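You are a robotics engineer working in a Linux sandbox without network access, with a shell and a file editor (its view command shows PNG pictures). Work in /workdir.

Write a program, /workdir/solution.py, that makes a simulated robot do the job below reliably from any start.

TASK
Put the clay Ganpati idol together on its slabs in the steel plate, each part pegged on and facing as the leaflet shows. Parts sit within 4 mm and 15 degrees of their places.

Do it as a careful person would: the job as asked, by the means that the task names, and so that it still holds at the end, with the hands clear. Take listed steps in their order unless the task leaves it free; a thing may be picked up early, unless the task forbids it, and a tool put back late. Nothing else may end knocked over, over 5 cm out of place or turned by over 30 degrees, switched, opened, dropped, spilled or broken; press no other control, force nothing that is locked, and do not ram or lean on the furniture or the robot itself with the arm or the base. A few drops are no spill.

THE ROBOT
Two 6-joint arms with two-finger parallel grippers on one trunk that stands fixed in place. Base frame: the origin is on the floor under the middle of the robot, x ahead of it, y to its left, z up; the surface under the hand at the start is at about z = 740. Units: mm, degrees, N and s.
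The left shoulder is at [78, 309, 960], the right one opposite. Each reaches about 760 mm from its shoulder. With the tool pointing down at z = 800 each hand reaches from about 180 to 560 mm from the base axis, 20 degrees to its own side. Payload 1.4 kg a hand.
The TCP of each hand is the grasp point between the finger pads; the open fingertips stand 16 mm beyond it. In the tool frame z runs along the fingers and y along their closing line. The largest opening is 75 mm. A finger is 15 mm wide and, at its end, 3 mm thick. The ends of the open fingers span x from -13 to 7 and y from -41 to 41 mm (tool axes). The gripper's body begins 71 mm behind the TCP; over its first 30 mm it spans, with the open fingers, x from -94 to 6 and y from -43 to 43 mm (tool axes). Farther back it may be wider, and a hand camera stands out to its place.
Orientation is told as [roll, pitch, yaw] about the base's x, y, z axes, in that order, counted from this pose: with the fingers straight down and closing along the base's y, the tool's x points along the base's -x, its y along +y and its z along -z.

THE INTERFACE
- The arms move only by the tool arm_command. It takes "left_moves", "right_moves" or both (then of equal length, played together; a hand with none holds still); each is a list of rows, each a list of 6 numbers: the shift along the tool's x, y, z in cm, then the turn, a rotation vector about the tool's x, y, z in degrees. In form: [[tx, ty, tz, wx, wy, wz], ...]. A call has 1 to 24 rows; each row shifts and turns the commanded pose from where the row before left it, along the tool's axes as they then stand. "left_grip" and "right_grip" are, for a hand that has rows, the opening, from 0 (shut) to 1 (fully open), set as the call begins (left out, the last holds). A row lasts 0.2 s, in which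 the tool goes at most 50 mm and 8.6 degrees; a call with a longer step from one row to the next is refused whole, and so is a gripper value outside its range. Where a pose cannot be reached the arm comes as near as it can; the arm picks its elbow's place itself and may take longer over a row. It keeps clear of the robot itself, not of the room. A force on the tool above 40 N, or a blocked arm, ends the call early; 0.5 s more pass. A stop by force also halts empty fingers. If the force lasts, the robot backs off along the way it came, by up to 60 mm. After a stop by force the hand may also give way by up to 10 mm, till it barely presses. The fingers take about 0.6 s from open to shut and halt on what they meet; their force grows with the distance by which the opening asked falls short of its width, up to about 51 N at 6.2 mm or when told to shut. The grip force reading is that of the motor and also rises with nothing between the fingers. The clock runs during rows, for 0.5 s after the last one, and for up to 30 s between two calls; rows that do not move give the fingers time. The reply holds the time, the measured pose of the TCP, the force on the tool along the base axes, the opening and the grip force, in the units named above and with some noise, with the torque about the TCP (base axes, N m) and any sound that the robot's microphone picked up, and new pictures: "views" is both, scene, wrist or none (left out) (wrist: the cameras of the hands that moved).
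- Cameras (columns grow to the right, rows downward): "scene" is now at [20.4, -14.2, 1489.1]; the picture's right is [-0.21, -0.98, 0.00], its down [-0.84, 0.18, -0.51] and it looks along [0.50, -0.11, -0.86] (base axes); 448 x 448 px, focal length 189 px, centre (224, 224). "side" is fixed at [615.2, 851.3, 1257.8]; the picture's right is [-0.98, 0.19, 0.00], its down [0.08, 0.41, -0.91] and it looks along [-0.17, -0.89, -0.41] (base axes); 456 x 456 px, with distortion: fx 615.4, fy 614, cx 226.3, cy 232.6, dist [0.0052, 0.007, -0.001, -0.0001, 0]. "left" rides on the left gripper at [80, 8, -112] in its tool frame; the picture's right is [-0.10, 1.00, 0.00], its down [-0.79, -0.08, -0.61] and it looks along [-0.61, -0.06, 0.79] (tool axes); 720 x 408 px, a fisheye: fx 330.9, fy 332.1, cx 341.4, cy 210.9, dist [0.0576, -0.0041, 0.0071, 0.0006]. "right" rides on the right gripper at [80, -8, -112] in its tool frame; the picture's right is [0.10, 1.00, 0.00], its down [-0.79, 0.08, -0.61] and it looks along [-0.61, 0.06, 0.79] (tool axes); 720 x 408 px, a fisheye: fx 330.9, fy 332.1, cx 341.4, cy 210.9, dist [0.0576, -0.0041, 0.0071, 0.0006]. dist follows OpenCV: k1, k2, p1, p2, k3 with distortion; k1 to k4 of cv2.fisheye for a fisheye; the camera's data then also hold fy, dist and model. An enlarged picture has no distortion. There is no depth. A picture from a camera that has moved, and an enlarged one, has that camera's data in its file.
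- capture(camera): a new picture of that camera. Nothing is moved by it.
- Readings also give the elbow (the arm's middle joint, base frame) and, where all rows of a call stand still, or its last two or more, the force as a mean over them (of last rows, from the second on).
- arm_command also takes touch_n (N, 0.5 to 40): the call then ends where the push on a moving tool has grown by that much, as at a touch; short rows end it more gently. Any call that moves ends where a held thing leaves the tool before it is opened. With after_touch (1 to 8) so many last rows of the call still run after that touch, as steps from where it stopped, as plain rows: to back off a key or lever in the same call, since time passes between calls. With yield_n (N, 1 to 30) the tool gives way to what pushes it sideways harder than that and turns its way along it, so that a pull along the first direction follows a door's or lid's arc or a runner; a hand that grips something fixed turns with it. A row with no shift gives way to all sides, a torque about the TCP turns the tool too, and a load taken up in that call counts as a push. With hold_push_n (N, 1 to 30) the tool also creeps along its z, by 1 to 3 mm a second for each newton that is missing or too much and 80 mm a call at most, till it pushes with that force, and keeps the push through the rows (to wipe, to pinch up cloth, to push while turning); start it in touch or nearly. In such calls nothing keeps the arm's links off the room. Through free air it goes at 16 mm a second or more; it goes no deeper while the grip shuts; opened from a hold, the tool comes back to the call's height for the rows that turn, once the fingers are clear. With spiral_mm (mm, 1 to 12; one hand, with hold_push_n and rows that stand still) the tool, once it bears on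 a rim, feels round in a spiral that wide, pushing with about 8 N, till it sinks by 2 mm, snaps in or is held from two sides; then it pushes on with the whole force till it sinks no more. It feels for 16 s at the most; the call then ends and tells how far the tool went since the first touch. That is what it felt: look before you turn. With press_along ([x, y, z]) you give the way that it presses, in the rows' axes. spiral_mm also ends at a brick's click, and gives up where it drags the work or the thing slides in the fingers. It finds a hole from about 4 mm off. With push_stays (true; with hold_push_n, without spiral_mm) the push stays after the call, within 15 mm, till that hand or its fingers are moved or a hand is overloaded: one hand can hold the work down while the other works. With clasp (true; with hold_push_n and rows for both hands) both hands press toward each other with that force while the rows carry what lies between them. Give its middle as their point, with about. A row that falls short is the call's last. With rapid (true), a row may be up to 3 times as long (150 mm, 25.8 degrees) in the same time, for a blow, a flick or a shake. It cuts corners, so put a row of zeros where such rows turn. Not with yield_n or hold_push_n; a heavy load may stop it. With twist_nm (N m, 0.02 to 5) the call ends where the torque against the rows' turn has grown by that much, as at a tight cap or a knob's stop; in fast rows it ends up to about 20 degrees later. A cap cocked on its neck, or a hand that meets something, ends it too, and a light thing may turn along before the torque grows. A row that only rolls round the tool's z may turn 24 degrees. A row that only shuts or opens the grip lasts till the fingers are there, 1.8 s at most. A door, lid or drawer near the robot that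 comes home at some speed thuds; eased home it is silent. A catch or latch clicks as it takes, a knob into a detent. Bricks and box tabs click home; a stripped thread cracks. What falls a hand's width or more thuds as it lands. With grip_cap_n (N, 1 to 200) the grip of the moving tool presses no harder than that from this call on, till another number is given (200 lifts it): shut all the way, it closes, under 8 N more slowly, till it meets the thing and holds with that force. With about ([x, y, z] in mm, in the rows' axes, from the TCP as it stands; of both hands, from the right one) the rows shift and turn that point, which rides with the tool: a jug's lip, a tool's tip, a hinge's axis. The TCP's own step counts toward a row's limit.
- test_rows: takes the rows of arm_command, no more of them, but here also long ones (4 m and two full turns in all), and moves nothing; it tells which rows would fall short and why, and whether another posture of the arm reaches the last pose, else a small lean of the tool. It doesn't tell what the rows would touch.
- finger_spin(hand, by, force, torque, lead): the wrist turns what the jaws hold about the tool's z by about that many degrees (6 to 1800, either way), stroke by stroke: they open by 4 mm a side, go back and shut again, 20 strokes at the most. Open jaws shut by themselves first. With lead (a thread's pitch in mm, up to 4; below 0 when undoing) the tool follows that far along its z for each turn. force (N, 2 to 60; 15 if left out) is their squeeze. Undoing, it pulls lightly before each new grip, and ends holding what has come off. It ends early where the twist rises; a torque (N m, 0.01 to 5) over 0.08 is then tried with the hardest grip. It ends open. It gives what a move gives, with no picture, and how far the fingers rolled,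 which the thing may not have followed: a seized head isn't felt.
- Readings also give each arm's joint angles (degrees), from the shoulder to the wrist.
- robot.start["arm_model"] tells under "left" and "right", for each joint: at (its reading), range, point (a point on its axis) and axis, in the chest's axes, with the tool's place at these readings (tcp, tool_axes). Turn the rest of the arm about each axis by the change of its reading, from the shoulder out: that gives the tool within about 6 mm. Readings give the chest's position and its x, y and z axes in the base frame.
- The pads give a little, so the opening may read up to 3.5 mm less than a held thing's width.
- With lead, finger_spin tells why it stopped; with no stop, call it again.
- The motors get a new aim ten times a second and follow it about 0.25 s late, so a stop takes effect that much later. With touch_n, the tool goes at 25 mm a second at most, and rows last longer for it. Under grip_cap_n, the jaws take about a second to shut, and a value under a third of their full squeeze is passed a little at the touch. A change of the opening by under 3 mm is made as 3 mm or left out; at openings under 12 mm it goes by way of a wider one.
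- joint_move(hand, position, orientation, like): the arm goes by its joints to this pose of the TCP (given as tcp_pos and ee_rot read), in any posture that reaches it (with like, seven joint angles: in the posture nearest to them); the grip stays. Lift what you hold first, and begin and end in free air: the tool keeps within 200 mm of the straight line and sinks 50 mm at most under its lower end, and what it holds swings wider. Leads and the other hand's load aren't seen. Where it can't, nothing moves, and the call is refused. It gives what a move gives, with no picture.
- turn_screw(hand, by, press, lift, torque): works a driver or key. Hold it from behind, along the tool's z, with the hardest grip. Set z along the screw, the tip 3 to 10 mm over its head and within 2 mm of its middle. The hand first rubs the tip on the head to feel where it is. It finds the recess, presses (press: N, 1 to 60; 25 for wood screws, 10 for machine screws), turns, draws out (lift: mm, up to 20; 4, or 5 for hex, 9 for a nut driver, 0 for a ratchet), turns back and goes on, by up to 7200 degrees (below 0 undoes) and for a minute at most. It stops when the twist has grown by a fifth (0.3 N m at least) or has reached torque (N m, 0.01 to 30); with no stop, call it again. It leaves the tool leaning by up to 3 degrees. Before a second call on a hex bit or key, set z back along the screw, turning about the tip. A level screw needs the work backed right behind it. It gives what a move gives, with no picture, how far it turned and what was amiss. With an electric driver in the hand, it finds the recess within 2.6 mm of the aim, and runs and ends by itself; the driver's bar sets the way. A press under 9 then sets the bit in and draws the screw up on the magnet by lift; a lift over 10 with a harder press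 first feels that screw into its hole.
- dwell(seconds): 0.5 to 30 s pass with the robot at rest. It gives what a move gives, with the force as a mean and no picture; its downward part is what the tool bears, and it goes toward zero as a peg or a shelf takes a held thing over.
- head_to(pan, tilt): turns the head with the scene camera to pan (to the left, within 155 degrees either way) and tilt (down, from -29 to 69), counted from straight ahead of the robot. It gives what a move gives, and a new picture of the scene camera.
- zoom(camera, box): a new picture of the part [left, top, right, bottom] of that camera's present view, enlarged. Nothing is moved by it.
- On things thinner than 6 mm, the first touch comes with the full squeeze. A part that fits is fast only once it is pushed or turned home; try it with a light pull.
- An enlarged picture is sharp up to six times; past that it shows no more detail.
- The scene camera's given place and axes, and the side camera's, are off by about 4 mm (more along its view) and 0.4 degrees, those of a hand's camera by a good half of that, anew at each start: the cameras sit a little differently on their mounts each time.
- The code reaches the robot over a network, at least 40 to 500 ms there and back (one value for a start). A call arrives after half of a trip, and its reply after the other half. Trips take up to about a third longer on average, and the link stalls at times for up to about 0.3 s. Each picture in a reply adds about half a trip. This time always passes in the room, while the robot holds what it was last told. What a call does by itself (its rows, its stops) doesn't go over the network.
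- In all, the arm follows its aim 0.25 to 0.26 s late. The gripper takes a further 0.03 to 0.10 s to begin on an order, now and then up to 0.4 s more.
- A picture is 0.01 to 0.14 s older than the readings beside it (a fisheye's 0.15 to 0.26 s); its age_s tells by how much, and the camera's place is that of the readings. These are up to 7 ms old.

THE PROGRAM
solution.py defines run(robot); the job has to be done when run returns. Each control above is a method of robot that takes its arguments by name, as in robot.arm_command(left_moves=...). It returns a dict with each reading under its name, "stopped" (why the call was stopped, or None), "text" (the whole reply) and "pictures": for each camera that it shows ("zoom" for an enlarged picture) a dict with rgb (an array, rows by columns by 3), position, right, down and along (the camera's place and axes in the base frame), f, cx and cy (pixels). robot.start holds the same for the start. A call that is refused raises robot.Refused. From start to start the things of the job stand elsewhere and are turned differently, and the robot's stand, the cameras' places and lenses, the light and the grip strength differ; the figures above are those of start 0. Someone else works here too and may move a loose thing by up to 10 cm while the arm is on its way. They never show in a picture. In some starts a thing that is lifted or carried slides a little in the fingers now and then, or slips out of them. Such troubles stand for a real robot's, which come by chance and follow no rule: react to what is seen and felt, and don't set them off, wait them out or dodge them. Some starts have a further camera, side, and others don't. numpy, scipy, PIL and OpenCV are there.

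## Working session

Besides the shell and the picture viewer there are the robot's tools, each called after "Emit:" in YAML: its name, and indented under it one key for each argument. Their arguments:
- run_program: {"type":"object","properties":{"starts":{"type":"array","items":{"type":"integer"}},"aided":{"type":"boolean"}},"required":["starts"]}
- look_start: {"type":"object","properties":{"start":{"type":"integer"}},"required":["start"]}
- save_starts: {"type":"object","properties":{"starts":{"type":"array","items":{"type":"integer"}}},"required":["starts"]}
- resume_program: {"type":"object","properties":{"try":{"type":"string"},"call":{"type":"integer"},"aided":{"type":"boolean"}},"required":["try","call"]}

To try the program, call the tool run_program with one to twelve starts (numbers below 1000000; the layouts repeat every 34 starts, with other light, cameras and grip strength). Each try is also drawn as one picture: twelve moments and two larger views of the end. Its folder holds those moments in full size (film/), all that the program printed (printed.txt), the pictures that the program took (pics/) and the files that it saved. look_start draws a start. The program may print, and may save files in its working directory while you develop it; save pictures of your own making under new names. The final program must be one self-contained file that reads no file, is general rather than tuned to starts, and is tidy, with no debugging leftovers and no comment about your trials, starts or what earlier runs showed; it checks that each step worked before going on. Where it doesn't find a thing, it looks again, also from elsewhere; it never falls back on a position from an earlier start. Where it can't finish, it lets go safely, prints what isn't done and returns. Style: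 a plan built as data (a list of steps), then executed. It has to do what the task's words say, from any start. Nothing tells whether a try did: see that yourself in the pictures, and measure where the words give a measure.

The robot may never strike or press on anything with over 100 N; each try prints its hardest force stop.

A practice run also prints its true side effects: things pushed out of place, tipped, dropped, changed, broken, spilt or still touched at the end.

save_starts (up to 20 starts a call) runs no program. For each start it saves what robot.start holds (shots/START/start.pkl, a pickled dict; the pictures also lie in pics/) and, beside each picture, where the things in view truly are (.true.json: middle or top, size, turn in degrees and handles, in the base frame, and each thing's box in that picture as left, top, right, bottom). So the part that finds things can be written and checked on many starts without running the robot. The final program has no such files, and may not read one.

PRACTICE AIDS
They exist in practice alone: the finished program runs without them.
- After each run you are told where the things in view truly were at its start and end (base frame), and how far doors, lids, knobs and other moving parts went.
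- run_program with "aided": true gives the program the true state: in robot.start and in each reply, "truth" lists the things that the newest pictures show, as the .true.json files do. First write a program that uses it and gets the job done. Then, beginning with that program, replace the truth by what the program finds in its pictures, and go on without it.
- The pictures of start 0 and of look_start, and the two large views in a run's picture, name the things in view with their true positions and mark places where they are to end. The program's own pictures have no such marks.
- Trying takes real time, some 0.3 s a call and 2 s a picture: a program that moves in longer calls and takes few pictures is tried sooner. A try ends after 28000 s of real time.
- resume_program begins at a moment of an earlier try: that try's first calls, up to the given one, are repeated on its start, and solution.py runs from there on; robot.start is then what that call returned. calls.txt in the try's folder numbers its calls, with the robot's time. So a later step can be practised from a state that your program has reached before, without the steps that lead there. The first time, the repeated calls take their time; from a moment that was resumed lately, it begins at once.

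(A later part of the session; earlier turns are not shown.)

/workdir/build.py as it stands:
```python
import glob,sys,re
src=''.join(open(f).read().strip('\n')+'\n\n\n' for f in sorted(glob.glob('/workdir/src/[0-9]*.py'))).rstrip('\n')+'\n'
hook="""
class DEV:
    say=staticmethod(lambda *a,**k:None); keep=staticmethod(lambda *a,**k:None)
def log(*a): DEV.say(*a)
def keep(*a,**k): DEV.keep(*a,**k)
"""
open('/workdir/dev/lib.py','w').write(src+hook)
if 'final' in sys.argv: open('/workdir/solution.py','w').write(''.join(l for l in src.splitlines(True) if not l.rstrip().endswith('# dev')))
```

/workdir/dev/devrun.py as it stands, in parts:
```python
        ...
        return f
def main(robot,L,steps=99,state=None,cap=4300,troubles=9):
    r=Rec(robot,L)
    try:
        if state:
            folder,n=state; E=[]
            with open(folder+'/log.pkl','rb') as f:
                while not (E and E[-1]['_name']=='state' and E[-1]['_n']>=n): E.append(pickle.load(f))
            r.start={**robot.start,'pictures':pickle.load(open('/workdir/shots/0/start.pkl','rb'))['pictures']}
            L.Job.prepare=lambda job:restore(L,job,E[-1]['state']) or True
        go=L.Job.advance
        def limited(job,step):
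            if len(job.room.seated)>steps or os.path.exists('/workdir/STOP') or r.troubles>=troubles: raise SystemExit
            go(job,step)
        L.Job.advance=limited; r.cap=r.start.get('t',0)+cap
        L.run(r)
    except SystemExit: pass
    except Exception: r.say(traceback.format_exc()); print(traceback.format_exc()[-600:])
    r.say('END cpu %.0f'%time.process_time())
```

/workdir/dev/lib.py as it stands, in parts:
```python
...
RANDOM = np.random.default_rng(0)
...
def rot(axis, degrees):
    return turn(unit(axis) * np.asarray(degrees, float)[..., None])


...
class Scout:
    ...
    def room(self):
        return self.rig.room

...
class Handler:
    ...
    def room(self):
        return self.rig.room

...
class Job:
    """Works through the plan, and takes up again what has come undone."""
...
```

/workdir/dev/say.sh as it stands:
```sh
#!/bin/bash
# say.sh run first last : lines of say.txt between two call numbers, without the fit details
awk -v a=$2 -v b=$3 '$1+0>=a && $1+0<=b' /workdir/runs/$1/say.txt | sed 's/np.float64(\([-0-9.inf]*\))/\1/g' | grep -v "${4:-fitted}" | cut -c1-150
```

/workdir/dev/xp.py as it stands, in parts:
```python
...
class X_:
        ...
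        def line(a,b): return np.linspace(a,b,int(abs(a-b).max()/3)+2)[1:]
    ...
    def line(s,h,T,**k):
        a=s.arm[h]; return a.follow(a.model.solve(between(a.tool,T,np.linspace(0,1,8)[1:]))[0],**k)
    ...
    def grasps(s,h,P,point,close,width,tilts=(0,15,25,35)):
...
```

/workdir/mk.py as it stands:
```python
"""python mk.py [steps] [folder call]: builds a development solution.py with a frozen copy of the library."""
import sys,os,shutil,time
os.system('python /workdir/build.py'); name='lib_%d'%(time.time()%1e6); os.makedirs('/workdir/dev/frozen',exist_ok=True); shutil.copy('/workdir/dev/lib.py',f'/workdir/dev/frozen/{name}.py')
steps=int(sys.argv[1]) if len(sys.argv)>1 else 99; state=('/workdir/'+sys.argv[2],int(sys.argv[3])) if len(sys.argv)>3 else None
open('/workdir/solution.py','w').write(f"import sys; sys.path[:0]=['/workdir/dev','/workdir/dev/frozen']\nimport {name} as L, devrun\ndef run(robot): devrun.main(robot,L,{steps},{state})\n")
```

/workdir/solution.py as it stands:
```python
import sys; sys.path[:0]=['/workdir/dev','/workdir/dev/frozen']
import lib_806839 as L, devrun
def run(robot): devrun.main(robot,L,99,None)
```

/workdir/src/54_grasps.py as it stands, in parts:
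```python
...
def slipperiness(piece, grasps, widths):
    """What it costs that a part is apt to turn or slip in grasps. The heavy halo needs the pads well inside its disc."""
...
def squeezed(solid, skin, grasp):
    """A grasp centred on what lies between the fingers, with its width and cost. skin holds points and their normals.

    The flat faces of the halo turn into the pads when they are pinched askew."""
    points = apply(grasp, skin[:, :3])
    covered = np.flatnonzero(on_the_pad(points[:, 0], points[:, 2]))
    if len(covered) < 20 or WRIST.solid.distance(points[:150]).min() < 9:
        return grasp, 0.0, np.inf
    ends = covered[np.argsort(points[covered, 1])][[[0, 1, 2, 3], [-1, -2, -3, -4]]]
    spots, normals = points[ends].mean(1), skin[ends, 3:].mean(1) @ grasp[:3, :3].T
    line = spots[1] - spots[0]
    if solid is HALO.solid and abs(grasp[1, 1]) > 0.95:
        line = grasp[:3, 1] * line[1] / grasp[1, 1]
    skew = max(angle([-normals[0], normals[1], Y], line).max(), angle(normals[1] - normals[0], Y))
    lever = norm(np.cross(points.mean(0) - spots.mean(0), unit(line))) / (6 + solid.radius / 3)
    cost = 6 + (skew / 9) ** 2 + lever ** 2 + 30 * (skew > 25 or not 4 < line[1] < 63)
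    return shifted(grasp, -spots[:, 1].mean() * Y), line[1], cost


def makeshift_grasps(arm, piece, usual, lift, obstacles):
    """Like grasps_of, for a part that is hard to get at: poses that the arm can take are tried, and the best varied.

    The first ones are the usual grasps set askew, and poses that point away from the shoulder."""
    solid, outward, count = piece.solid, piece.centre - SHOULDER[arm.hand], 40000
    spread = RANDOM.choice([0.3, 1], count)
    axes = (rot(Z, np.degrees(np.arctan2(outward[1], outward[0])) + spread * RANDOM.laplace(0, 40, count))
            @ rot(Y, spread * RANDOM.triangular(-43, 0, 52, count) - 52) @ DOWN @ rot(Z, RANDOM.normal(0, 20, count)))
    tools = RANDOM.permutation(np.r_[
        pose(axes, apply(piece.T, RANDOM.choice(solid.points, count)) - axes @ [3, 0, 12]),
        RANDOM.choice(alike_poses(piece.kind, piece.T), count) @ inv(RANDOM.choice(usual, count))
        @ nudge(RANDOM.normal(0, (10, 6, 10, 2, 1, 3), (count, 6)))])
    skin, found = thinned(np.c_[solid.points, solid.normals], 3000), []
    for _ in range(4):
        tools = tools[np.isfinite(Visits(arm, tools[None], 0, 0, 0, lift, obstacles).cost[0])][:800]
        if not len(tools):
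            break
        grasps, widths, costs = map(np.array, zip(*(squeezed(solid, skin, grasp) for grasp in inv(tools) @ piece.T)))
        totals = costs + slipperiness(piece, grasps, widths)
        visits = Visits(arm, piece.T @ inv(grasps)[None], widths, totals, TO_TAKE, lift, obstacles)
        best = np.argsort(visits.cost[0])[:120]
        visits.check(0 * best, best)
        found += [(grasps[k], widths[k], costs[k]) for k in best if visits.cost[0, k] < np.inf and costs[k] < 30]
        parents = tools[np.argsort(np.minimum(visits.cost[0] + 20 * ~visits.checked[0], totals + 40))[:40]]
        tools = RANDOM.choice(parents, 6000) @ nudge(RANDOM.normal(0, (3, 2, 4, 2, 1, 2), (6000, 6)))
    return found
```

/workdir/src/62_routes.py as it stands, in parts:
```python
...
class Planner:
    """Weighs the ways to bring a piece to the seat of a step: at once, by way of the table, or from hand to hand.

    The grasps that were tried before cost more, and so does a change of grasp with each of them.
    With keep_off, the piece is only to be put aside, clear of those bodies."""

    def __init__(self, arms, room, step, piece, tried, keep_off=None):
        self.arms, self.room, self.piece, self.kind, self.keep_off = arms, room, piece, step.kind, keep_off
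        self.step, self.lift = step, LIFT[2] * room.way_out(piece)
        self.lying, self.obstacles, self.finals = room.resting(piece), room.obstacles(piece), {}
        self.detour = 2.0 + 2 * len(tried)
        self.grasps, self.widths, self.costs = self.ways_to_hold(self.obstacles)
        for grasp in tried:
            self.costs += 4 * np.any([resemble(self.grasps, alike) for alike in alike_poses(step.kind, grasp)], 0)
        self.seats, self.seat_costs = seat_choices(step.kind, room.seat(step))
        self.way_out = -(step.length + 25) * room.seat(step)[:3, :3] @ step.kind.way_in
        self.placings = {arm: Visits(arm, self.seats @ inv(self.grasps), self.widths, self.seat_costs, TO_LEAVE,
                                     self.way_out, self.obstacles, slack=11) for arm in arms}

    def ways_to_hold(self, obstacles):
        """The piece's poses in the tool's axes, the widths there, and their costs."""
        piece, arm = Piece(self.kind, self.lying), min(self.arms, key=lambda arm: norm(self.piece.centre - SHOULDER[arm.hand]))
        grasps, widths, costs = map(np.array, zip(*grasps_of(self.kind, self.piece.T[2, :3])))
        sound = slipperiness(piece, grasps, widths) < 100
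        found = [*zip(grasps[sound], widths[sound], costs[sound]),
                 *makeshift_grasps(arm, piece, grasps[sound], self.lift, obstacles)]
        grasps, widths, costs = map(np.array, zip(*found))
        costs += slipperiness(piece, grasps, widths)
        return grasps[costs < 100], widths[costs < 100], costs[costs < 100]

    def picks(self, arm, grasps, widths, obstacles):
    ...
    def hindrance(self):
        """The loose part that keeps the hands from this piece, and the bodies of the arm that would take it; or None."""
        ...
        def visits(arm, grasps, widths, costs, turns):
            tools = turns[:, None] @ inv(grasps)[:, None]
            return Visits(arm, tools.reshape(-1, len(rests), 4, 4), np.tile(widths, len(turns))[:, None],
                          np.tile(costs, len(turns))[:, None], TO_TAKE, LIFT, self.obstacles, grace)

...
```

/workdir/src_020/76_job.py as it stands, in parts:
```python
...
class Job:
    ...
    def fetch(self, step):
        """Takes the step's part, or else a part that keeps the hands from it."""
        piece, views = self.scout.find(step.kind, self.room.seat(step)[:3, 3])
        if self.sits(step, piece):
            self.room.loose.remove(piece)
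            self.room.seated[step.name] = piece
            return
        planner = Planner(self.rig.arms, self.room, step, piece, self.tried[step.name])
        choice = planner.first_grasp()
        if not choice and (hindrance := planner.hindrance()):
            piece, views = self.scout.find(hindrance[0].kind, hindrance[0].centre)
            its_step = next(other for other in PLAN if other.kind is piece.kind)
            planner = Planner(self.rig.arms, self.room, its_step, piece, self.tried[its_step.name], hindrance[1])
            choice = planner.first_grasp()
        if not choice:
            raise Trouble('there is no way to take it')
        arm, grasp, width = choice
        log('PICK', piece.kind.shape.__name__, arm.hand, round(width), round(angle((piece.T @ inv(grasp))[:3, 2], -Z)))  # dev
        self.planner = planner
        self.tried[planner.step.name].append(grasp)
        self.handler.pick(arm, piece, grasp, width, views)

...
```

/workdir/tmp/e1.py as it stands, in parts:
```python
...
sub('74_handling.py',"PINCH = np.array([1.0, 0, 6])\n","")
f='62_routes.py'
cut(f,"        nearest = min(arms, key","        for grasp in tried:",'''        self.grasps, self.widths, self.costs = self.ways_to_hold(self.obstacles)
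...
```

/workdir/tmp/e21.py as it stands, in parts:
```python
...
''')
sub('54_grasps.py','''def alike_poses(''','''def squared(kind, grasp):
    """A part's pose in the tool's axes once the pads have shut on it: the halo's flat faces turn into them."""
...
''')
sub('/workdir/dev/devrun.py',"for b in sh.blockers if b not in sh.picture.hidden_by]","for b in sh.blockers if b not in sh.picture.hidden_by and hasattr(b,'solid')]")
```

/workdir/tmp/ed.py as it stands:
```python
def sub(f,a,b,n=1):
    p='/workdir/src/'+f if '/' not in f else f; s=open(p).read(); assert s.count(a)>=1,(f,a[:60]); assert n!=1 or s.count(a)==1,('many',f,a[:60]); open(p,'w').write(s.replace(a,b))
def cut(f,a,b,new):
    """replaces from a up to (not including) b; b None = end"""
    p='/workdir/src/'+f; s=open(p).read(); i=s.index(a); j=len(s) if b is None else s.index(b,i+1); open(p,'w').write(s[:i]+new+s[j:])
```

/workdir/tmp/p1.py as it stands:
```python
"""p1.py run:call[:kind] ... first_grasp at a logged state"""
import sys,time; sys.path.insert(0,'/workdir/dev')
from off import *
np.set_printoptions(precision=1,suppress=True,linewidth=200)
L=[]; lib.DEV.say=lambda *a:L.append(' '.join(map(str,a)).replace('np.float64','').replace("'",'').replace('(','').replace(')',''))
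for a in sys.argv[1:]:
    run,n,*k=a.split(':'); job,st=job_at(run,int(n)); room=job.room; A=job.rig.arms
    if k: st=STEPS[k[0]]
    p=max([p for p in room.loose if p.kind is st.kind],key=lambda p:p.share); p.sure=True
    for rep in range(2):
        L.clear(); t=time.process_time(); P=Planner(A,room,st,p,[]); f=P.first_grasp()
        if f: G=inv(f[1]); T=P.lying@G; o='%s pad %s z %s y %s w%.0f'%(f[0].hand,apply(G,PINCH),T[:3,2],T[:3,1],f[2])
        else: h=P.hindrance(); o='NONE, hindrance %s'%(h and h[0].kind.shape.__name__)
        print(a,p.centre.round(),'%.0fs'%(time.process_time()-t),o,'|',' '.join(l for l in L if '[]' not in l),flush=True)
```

```bash
cd /workdir/tmp && cat > e25.py <<'E'
from ed import *
f='54_grasps.py'
sub(f,"+ 30 * (skew > 25 or not 4 < line[1] < 63)","+ 30 * (skew > 25) + 100 * (not 4 < line[1] < 63)")
sub(f,"rot(Z, RANDOM.normal(0, 20, count)))","rot(Z, RANDOM.laplace(0, 20, count)))")
sub(f,"for k in best if visits.cost[0, k] < np.inf and costs[k] < 30]","for k in best if visits.cost[0, k] < np.inf]")
f='62_routes.py'
sub(f,'''    With keep_off, the piece is only to be put aside, clear of those bodies."""

    def __init__(self, arms, room, step, piece, tried, keep_off=None):
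''','''    If daring, it also weighs grasps that are apt to slip. With keep_off, the piece is only to be put aside, clear of
    those bodies."""

    def __init__(self, arms, room, step, piece, tried, daring=False, keep_off=None):
''')
sub(f,"        self.detour = 2.0 + 2 * len(tried)\n","        self.detour, self.daring = 2.0 + 2 * len(tried), daring\n")
sub(f,'''        costs += slipperiness(piece, grasps, widths)
        return grasps[costs < 100], widths[costs < 100], costs[costs < 100]
''','''        costs = np.where(costs < (70 if self.daring else 30), costs + slipperiness(piece, grasps, widths), np.inf)
        return grasps[costs < 100], widths[costs < 100], costs[costs < 100]
''')
f='76_job.py'
sub(f,"step, piece, self.tried[step.name])","step, piece, self.tried[step.name], self.setbacks[step.name] > 3)")
sub(f,"self.tried[its_step.name], hindrance[1])","self.tried[its_step.name], keep_off=hindrance[1])")
E
python e25.py; cd ..; python build.py; sed -i 's/P=Planner(A,room,st,p,\[\])/P=Planner(A,room,st,p,[],bool(os.environ.get("DARE")))/; s/^import sys,time;/import sys,time,os;/' tmp/p1.py; DARE=1 python tmp/p1.py 020_start37:1800 020_start37:1800 2>&1 | cut -c1-250
```

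```text
020_start37:1800 [ 732. -551.  762.] 8s right pad [13.5  8.7  6.8] z [ 0.8 -0.3 -0.5] y [-0.1  0.7 -0.7] w28 | direct [75.7, right] detours right 3 [108.3, rest, 166.3, rest]
020_start37:1800 [ 732. -551.  762.] 6s right pad [13.3  7.3  6.1] z [ 0.8 -0.4 -0.5] y [ 0.   0.8 -0.6] w28 | direct [72.6, right] detours right 2 [105.2, rest, 152.1, rest, 91.5, pass]
020_start37:1800 [ 732. -551.  762.] 5s right pad [ 9.3 11.2 11.7] z [ 0.8 -0.3 -0.6] y [-0.6  0.1 -0.8] w33 | direct [77.7, right] detours right 2 [110.2, rest, 159.9, rest, 88.1, pass]
020_start37:1800 [ 732. -551.  762.] 6s right pad [13.9  7.   7.5] z [ 0.8 -0.4 -0.5] y [-0.1  0.8 -0.6] w27 | direct [74.4, right] detours right 1 [107.0, rest, 160.6, rest, 92.9, pass]
```

```bash
cd /workdir && python - <<'E'
import sys; sys.path.insert(0,'tmp')
from ed import *
f='/workdir/dev/devrun.py'
s=open(f).read()
if 'only' not in s:
    sub(f,"def main(robot,L,steps=99,state=None,cap=4300,troubles=9):","def main(robot,L,steps=99,state=None,only=None,cap=5200,troubles=14):")
    sub(f,"        go=L.Job.advance\n","""        if only:
            def pick(job):
                s=next((s for s in L.PLAN if s.name in only and s.name not in job.room.seated and job.setbacks[s.name]<L.PATIENCE),None)
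                if s is None: raise SystemExit
                return s
            L.Job.next_step=pick; cap,troubles=600+450*len(only),6
        go=L.Job.advance
""")
    sub('/workdir/mk.py',"{steps},{state})","{steps},{state},{os.environ.get('ONLY') and os.environ['ONLY'].split(',')})")
E
ONLY="left bolster,halo" python mk.py; cat solution.py; ls STOP KILL 2>&1; free -m; du -sh runs
```

```text
import sys; sys.path[:0]=['/workdir/dev','/workdir/dev/frozen']
import lib_816972 as L, devrun
def run(robot): devrun.main(robot,L,99,None,['left bolster', 'halo'])
ls: cannot access 'STOP': No such file or directory
ls: cannot access 'KILL': No such file or directory
               total        used        free      shared  buff/cache   available
Mem:            3984         341        3662          13         210        3643
Swap:              0           0           0
11G	runs
```

Emit:
run_program:
  starts: [69,70,71,76,80,83,72,77]

```text
start 69: the program ran to its end; ended at 662 s after 462 calls; force stops 0; side effects: none; picture: runs/021_start69/film.png
truly, at the start (base frame, mm): idol base middle [518.0, -149.0, 760.0], turned -88.0 degrees; belly ball middle [528.0, 90.0, 780.0], turned -90.0 degrees; chest piece middle [496.0, -403.0, 773.0], turned -98.0 degrees; right leg middle [348.0, 61.0, 769.0], turned 89.0 degrees; blessing arm middle [411.0, 201.0, 776.0], turned -90.0 degrees; bolster middle [492.0, 280.0, 763.0], turned -97.0 degrees; ear middle [476.0, 359.0, 745.0], turned -39.0 degrees; left leg middle [407.0, -387.0, 769.0], turned -96.0 degrees; open-handed arm middle [402.0, -481.0, 776.0], turned -90.0 degrees; bolster middle [490.0, -530.0, 763.0], turned -86.0 degrees; ear middle [589.0, -457.0, 773.0], turned -93.0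 degrees; elephant head middle [626.0, 53.0, 778.0], turned -85.0 degrees; trunk middle [744.0, 140.0, 756.0], turned 104.0 degrees; crown middle [706.0, -455.0, 762.0], turned -130.0 degrees; little modak middle [341.0, -579.0, 751.0], turned -126.0 degrees; little mouse middle [387.0, 348.0, 749.0], turned 25.0 degrees
truly, at the end (base frame, mm): idol base middle [518.0, -149.0, 760.0], turned -88.0 degrees; belly ball middle [528.0, 90.0, 780.0], turned -90.0 degrees; chest piece middle [481.0, -429.0, 773.0], turned -90.0 degrees; right leg middle [348.0, 61.0, 769.0], turned 89.0 degrees; blessing arm middle [411.0, 201.0, 776.0], turned -90.0 degrees; bolster middle [492.0, 280.0, 763.0], turned -97.0 degrees; ear middle [476.0, 359.0, 745.0], turned -39.0 degrees; left leg middle [394.0, -423.0, 769.0], turned -90.0 degrees; open-handed arm middle [401.0, -496.0, 763.0], turned -67.0 degrees; bolster middle [565.0, -204.0, 778.0], turned -88.0 degrees; ear middle [584.0, -465.0, 773.0], turned -83.0 degrees; elephant head middle [626.0, 53.0, 778.0], turned -86.0 degrees; trunk middle [744.0, 140.0, 756.0], turned 104.0 degrees; crown middle [706.0, -455.0, 762.0], turned -130.0 degrees; little modak middle [341.0, -579.0, 751.0], turned -126.0 degrees; little mouse middle [387.0, 348.0, 749.0], turned 25.0 degrees

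start 70: the program ran to its end; ended at 661 s after 444 calls; force stops 0; side effects: none; picture: runs/021_start70/film.png
truly, at the start (base frame, mm): idol base middle [515.0, -148.0, 760.0], turned -92.0 degrees; belly ball middle [528.0, 90.0, 780.0], turned -90.0 degrees; chest piece middle [522.0, -430.0, 773.0], turned -82.0 degrees; right leg middle [389.0, 127.0, 769.0], turned 174.0 degrees; blessing arm middle [410.0, 274.0, 776.0], turned -93.0 degrees; bolster middle [392.0, 354.0, 751.0], turned 70.0 degrees; ear middle [545.0, 320.0, 745.0], turned 100.0 degrees; left leg middle [431.0, -367.0, 769.0], turned 94.0 degrees; open-handed arm middle [402.0, -481.0, 776.0], turned -90.0 degrees; bolster middle [490.0, -530.0, 763.0], turned -86.0 degrees; ear middle [565.0, -506.0, 773.0], turned 141.0 degrees; elephant head middle [689.0, 221.0, 769.0], turned -163.0 degrees; trunk middle [563.0, 211.0, 768.0], turned -152.0 degrees; crown middle [623.0, -360.0, 774.0], turned -90.0 degrees; little modak middle [371.0, -519.0, 763.0], turned -156.0 degrees; little mouse middle [472.0, 270.0, 761.0], turned -81.0 degrees
truly, at the end (base frame, mm): idol base middle [515.0, -148.0, 760.0], turned -92.0 degrees; belly ball middle [528.0, 90.0, 780.0], turned -90.0 degrees; chest piece middle [508.0, -443.0, 773.0], turned -74.0 degrees; right leg middle [389.0, 127.0, 769.0], turned 174.0 degrees; blessing arm middle [410.0, 274.0, 776.0], turned -93.0 degrees; bolster middle [392.0, 354.0, 751.0], turned 70.0 degrees; ear middle [545.0, 320.0, 745.0], turned 100.0 degrees; left leg middle [410.0, -390.0, 769.0], turned 100.0 degrees; open-handed arm middle [396.0, -509.0, 776.0], turned -85.0 degrees; bolster middle [558.0, -205.0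, 778.0], turned 88.0 degrees; ear middle [554.0, -520.0, 764.0], turned 94.0 degrees; elephant head middle [688.0, 221.0, 769.0], turned -163.0 degrees; trunk middle [563.0, 211.0, 768.0], turned -152.0 degrees; crown middle [597.0, -358.0, 774.0], turned -81.0 degrees; little modak middle [371.0, -550.0, 763.0], turned -147.0 degrees; little mouse middle [472.0, 270.0, 761.0], turned -81.0 degrees

start 71: the program ran to its end; ended at 726 s after 444 calls; force stops 0; side effects: idol halo is still touched; picture: runs/021_start71/film.png
truly, at the start (base frame, mm): idol base middle [533.0, -240.0, 760.0], turned -90.0 degrees; belly ball middle [511.0, -13.0, 780.0], turned -90.0 degrees; chest piece middle [563.0, -449.0, 773.0], turned 153.0 degrees; right leg middle [385.0, -35.0, 769.0], turned 9.0 degrees; blessing arm middle [350.0, 86.0, 776.0], turned -31.0 degrees; bolster middle [589.0, 224.0, 751.0], turned 9.0 degrees; ear middle [487.0, 96.0, 773.0], turned 13.0 degrees; left leg middle [404.0, -498.0, 769.0], turned -11.0 degrees; open-handed arm middle [402.0, -581.0, 776.0], turned -90.0 degrees; bolster middle [523.0, -585.0, 763.0], turned 79.0 degrees; ear middle [587.0, -628.0, 773.0], turned -74.0 degrees; elephant head middle [727.0, 42.0, 767.0], turned 39.0 degrees; trunk middle [623.0, 149.0, 771.0], turned -72.0 degrees; crown middle [732.0, -547.0, 762.0], turned 111.0 degrees; little modak middle [349.0, -665.0, 763.0], turned -162.0 degrees; little mouse middle [550.0, 118.0, 761.0], turned -117.0 degrees
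truly, at the end (base frame, mm): idol base middle [533.0, -240.0, 760.0], turned -90.0 degrees; belly ball middle [511.0, -13.0, 780.0], turned -90.0 degrees; chest piece middle [546.0, -450.0, 773.0], turned 158.0 degrees; right leg middle [385.0, -35.0, 769.0], turned 9.0 degrees; blessing arm middle [350.0, 86.0, 776.0], turned -31.0 degrees; bolster middle [589.0, 224.0, 751.0], turned 9.0 degrees; ear middle [487.0, 96.0, 773.0], turned 13.0 degrees; left leg middle [392.0, -511.0, 769.0], turned -7.0 degrees; open-handed arm middle [395.0, -594.0, 776.0], turned -86.0 degrees; bolster middle [579.0, -296.0, 778.0], turned 91.0 degrees; ear middle [584.0, -627.0, 773.0], turned -69.0 degrees; elephant head middle [727.0, 42.0, 767.0], turned 39.0 degrees; trunk middle [623.0, 149.0, 771.0], turned -72.0 degrees; crown middle [732.0, -547.0, 762.0], turned 111.0 degrees; little modak middle [349.0, -681.0, 763.0], turned -158.0 degrees; little mouse middle [550.0, 118.0, 761.0], turned -117.0 degrees
halo: the right arm stopped in row 6 (right hand): the held thing left the tool; the commanded pose is now the measured one
halo: something lies where it was to rest
halo: something lies where it was to rest
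halo: something lies where it was to rest
halo: something lies where it was to rest
halo: something lies where it was to rest

start 76: the program ran to its end; ended at 664 s after 449 calls; force stops 0; side effects: none; picture: runs/021_start76/film.png
truly, at the start (base frame, mm): idol base middle [510.0, -90.0, 760.0], turned -89.0 degrees; belly ball middle [528.0, 140.0, 780.0], turned -90.0 degrees; chest piece middle [510.0, -377.0, 773.0], turned -124.0 degrees; right leg middle [370.0, 135.0, 769.0], turned -28.0 degrees; blessing arm middle [388.0, 360.0, 764.0], turned 134.0 degrees; bolster middle [357.0, 301.0, 763.0], turned -174.0 degrees; ear middle [538.0, 254.0, 773.0], turned 158.0 degrees; left leg middle [398.0, -356.0, 769.0], turned -76.0 degrees; open-handed arm middle [402.0, -431.0, 776.0], turned -90.0 degrees; bolster middle [492.0, -466.0, 763.0], turned -7.0 degrees; ear middle [555.0, -479.0, 773.0], turned 146.0 degrees; elephant head middle [647.0, 155.0, 778.0], turned 14.0 degrees; trunk middle [756.0, 282.0, 756.0], turned 123.0 degrees; crown middle [623.0, -310.0, 774.0], turned -90.0 degrees; little modak middle [442.0, -506.0, 763.0], turned -88.0 degrees; little mouse middle [461.0, 399.0, 749.0], turned 3.0 degrees
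truly, at the end (base frame, mm): idol base middle [510.0, -90.0, 760.0], turned -89.0 degrees; belly ball middle [528.0, 140.0, 780.0], turned -90.0 degrees; chest piece middle [500.0, -404.0, 773.0], turned -114.0 degrees; right leg middle [370.0, 135.0, 769.0], turned -28.0 degrees; blessing arm middle [388.0, 360.0, 764.0], turned 134.0 degrees; bolster middle [357.0, 301.0, 763.0], turned -174.0 degrees; ear middle [538.0, 254.0, 773.0], turned 158.0 degrees; left leg middle [385.0, -400.0, 769.0], turned -64.0 degrees; open-handed arm middle [402.0, -451.0, 763.0], turned -61.0 degrees; bolster middle [556.0, -145.0, 778.0], turned 92.0 degrees; ear middle [552.0, -517.0, 757.0], turned 136.0 degrees; elephant head middle [648.0, 155.0, 778.0], turned 14.0 degrees; trunk middle [756.0, 282.0, 756.0], turned 123.0 degrees; crown middle [595.0, -317.0, 774.0], turned -77.0 degrees; little modak middle [459.0, -545.0, 763.0], turned -83.0 degrees; little mouse middle [461.0, 399.0, 749.0], turned 3.0 degrees

start 80: the program ran to its end; ended at 774 s after 443 calls; force stops 0; side effects: none; picture: runs/021_start80/film.png
truly, at the start (base frame, mm): idol base middle [524.0, -137.0, 760.0], turned -90.0 degrees; belly ball middle [525.0, 91.0, 780.0], turned -90.0 degrees; chest piece middle [508.0, -350.0, 773.0], turned 75.0 degrees; right leg middle [350.0, 164.0, 769.0], turned 153.0 degrees; blessing arm middle [438.0, 340.0, 764.0], turned -142.0 degrees; bolster middle [360.0, 338.0, 751.0], turned 13.0 degrees; ear middle [473.0, 244.0, 773.0], turned 176.0 degrees; left leg middle [392.0, -366.0, 769.0], turned 116.0 degrees; open-handed arm middle [398.0, -487.0, 776.0], turned -87.0 degrees; bolster middle [521.0, -467.0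, 763.0], turned 3.0 degrees; ear middle [583.0, -516.0, 773.0], turned -164.0 degrees; elephant head middle [655.0, 131.0, 778.0], turned 21.0 degrees; trunk middle [751.0, 234.0, 756.0], turned 104.0 degrees; crown middle [735.0, -451.0, 762.0], turned -90.0 degrees; little modak middle [482.0, -555.0, 763.0], turned 177.0 degrees; little mouse middle [490.0, 188.0, 761.0], turned 73.0 degrees
truly, at the end (base frame, mm): idol base middle [524.0, -137.0, 760.0], turned -90.0 degrees; belly ball middle [525.0, 91.0, 780.0], turned -90.0 degrees; chest piece middle [488.0, -354.0, 773.0], turned 82.0 degrees; right leg middle [350.0, 164.0, 769.0], turned 153.0 degrees; blessing arm middle [438.0, 340.0, 764.0], turned -142.0 degrees; bolster middle [360.0, 338.0, 751.0], turned 13.0 degrees; ear middle [473.0, 244.0, 773.0], turned 176.0 degrees; left leg middle [374.0, -382.0, 769.0], turned 123.0 degrees; open-handed arm middle [394.0, -502.0, 776.0], turned -80.0 degrees; bolster middle [569.0, -193.0, 778.0], turned 91.0 degrees; ear middle [585.0, -535.0, 757.0], turned 180.0 degrees; elephant head middle [655.0, 131.0, 778.0], turned 21.0 degrees; trunk middle [751.0, 234.0, 756.0], turned 104.0 degrees; crown middle [735.0, -451.0, 762.0], turned -90.0 degrees; little modak middle [485.0, -560.0, 763.0], turned -177.0 degrees; little mouse middle [490.0, 188.0, 761.0], turned 73.0 degrees

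start 83: the program ran to its end; ended at 684 s after 469 calls; force stops 0; side effects: none; picture: runs/021_start83/film.png
truly, at the start (base frame, mm): idol base middle [489.0, -80.0, 760.0], turned -89.0 degrees; belly ball middle [528.0, 140.0, 780.0], turned -90.0 degrees; chest piece middle [524.0, -303.0, 773.0], turned -82.0 degrees; right leg middle [333.0, 133.0, 764.0], turned 109.0 degrees; blessing arm middle [494.0, 324.0, 776.0], turned 108.0 degrees; bolster middle [570.0, 248.0, 763.0], turned -176.0 degrees; ear middle [528.0, 365.0, 745.0], turned 137.0 degrees; left leg middle [403.0, -331.0, 769.0], turned -99.0 degrees; open-handed arm middle [394.0, -425.0, 776.0], turned -93.0 degrees; bolster middle [504.0, -383.0, 763.0], turned -34.0 degrees; ear middle [557.0, -476.0, 773.0], turned 112.0 degrees; elephant head middle [723.0, 237.0, 766.0], turned 112.0 degrees; trunk middle [656.0, 230.0, 756.0], turned -69.0 degrees; crown middle [621.0, -314.0, 774.0], turned -93.0 degrees; little modak middle [376.0, -525.0, 751.0], turned -26.0 degrees; little mouse middle [361.0, 363.0, 749.0], turned 101.0 degrees
truly, at the end (base frame, mm): idol base middle [489.0, -80.0, 760.0], turned -89.0 degrees; belly ball middle [528.0, 140.0, 780.0], turned -90.0 degrees; chest piece middle [500.0, -317.0, 773.0], turned -73.0 degrees; right leg middle [333.0, 133.0, 764.0], turned 110.0 degrees; blessing arm middle [494.0, 324.0, 776.0], turned 108.0 degrees; bolster middle [570.0, 248.0, 763.0], turned -176.0 degrees; ear middle [528.0, 365.0, 745.0], turned 137.0 degrees; left leg middle [388.0, -359.0, 769.0], turned -93.0 degrees; open-handed arm middle [390.0, -429.0, 766.0], turned -73.0 degrees; bolster middle [535.0, -135.0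, 778.0], turned -86.0 degrees; ear middle [563.0, -483.0, 773.0], turned 123.0 degrees; elephant head middle [723.0, 237.0, 766.0], turned 112.0 degrees; trunk middle [656.0, 230.0, 756.0], turned -70.0 degrees; crown middle [595.0, -312.0, 774.0], turned -82.0 degrees; little modak middle [383.0, -571.0, 751.0], turned -108.0 degrees; little mouse middle [361.0, 363.0, 749.0], turned 101.0 degrees

start 72: the program ran to its end; ended at 619 s after 419 calls; force stops 0; side effects: none; picture: runs/021_start72/film.png
truly, at the start (base frame, mm): idol base middle [414.0, -251.0, 760.0], turned -89.0 degrees; belly ball middle [428.0, -10.0, 780.0], turned -90.0 degrees; chest piece middle [409.0, -481.0, 773.0], turned 77.0 degrees; right leg middle [242.0, -27.0, 768.0], turned -76.0 degrees; blessing arm middle [256.0, 93.0, 776.0], turned -114.0 degrees; bolster middle [357.0, 231.0, 751.0], turned 63.0 degrees; ear middle [418.0, 160.0, 773.0], turned 179.0 degrees; left leg middle [323.0, -491.0, 769.0], turned -96.0 degrees; open-handed arm middle [317.0, -585.0, 776.0], turned -90.0 degrees; bolster middle [405.0, -634.0, 763.0], turned -86.0 degrees; ear middle [474.0, -599.0, 773.0], turned -36.0 degrees; elephant head middle [515.0, -34.0, 778.0], turned 75.0 degrees; trunk middle [589.0, 123.0, 756.0], turned -169.0 degrees; crown middle [540.0, -465.0, 774.0], turned -90.0 degrees; little modak middle [343.0, -640.0, 763.0], turned -176.0 degrees; little mouse middle [448.0, 101.0, 761.0], turned -62.0 degrees
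truly, at the end (base frame, mm): idol base middle [414.0, -251.0, 760.0], turned -89.0 degrees; belly ball middle [428.0, -10.0, 780.0], turned -90.0 degrees; chest piece middle [389.0, -500.0, 773.0], turned 84.0 degrees; right leg middle [242.0, -27.0, 768.0], turned -76.0 degrees; blessing arm middle [256.0, 93.0, 776.0], turned -114.0 degrees; bolster middle [357.0, 231.0, 751.0], turned 63.0 degrees; ear middle [418.0, 160.0, 773.0], turned 179.0 degrees; left leg middle [307.0, -519.0, 769.0], turned -88.0 degrees; open-handed arm middle [312.0, -585.0, 766.0], turned -76.0 degrees; bolster middle [459.0, -307.0, 778.0], turned -89.0 degrees; ear middle [486.0, -593.0, 757.0], turned -50.0 degrees; elephant head middle [515.0, -34.0, 778.0], turned 75.0 degrees; trunk middle [589.0, 123.0, 756.0], turned -169.0 degrees; crown middle [515.0, -468.0, 774.0], turned -83.0 degrees; little modak middle [346.0, -668.0, 763.0], turned -166.0 degrees; little mouse middle [448.0, 101.0, 761.0], turned -62.0 degrees

start 77: the program ran to its end; ended at 610 s after 429 calls; force stops 0; side effects: none; picture: runs/021_start77/film.png
truly, at the start (base frame, mm): idol base middle [433.0, -140.0, 760.0], turned -90.0 degrees; belly ball middle [428.0, 90.0, 780.0], turned -90.0 degrees; chest piece middle [412.0, -381.0, 773.0], turned 6.0 degrees; right leg middle [290.0, 125.0, 769.0], turned -77.0 degrees; blessing arm middle [284.0, 231.0, 776.0], turned -67.0 degrees; bolster middle [400.0, 332.0, 751.0], turned 57.0 degrees; ear middle [268.0, 366.0, 745.0], turned 46.0 degrees; left leg middle [311.0, -377.0, 769.0], turned -95.0 degrees; open-handed arm middle [307.0, -471.0, 776.0], turned -89.0 degrees; bolster middle [406.0, -486.0,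 763.0], turned -5.0 degrees; ear middle [483.0, -519.0, 773.0], turned -109.0 degrees; elephant head middle [539.0, 141.0, 778.0], turned 104.0 degrees; trunk middle [631.0, 272.0, 756.0], turned 132.0 degrees; crown middle [526.0, -346.0, 774.0], turned -89.0 degrees; little modak middle [331.0, -556.0, 763.0], turned 106.0 degrees; little mouse middle [411.0, 270.0, 761.0], turned 57.0 degrees
truly, at the end (base frame, mm): idol base middle [433.0, -140.0, 760.0], turned -90.0 degrees; belly ball middle [428.0, 90.0, 780.0], turned -90.0 degrees; chest piece middle [412.0, -381.0, 773.0], turned 6.0 degrees; right leg middle [290.0, 125.0, 769.0], turned -77.0 degrees; blessing arm middle [284.0, 231.0, 776.0], turned -67.0 degrees; bolster middle [400.0, 332.0, 751.0], turned 57.0 degrees; ear middle [268.0, 366.0, 745.0], turned 46.0 degrees; left leg middle [311.0, -377.0, 769.0], turned -95.0 degrees; open-handed arm middle [307.0, -471.0, 776.0], turned -89.0 degrees; bolster middle [478.0, -196.0, 778.0], turned 90.0 degrees; ear middle [483.0, -519.0, 773.0], turned -109.0 degrees; elephant head middle [539.0, 141.0, 778.0], turned 104.0 degrees; trunk middle [631.0, 272.0, 756.0], turned 132.0 degrees; crown middle [526.0, -346.0, 774.0], turned -89.0 degrees; little modak middle [331.0, -556.0, 763.0], turned 106.0 degrees; little mouse middle [411.0, 270.0, 761.0], turned 57.0 degrees
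```

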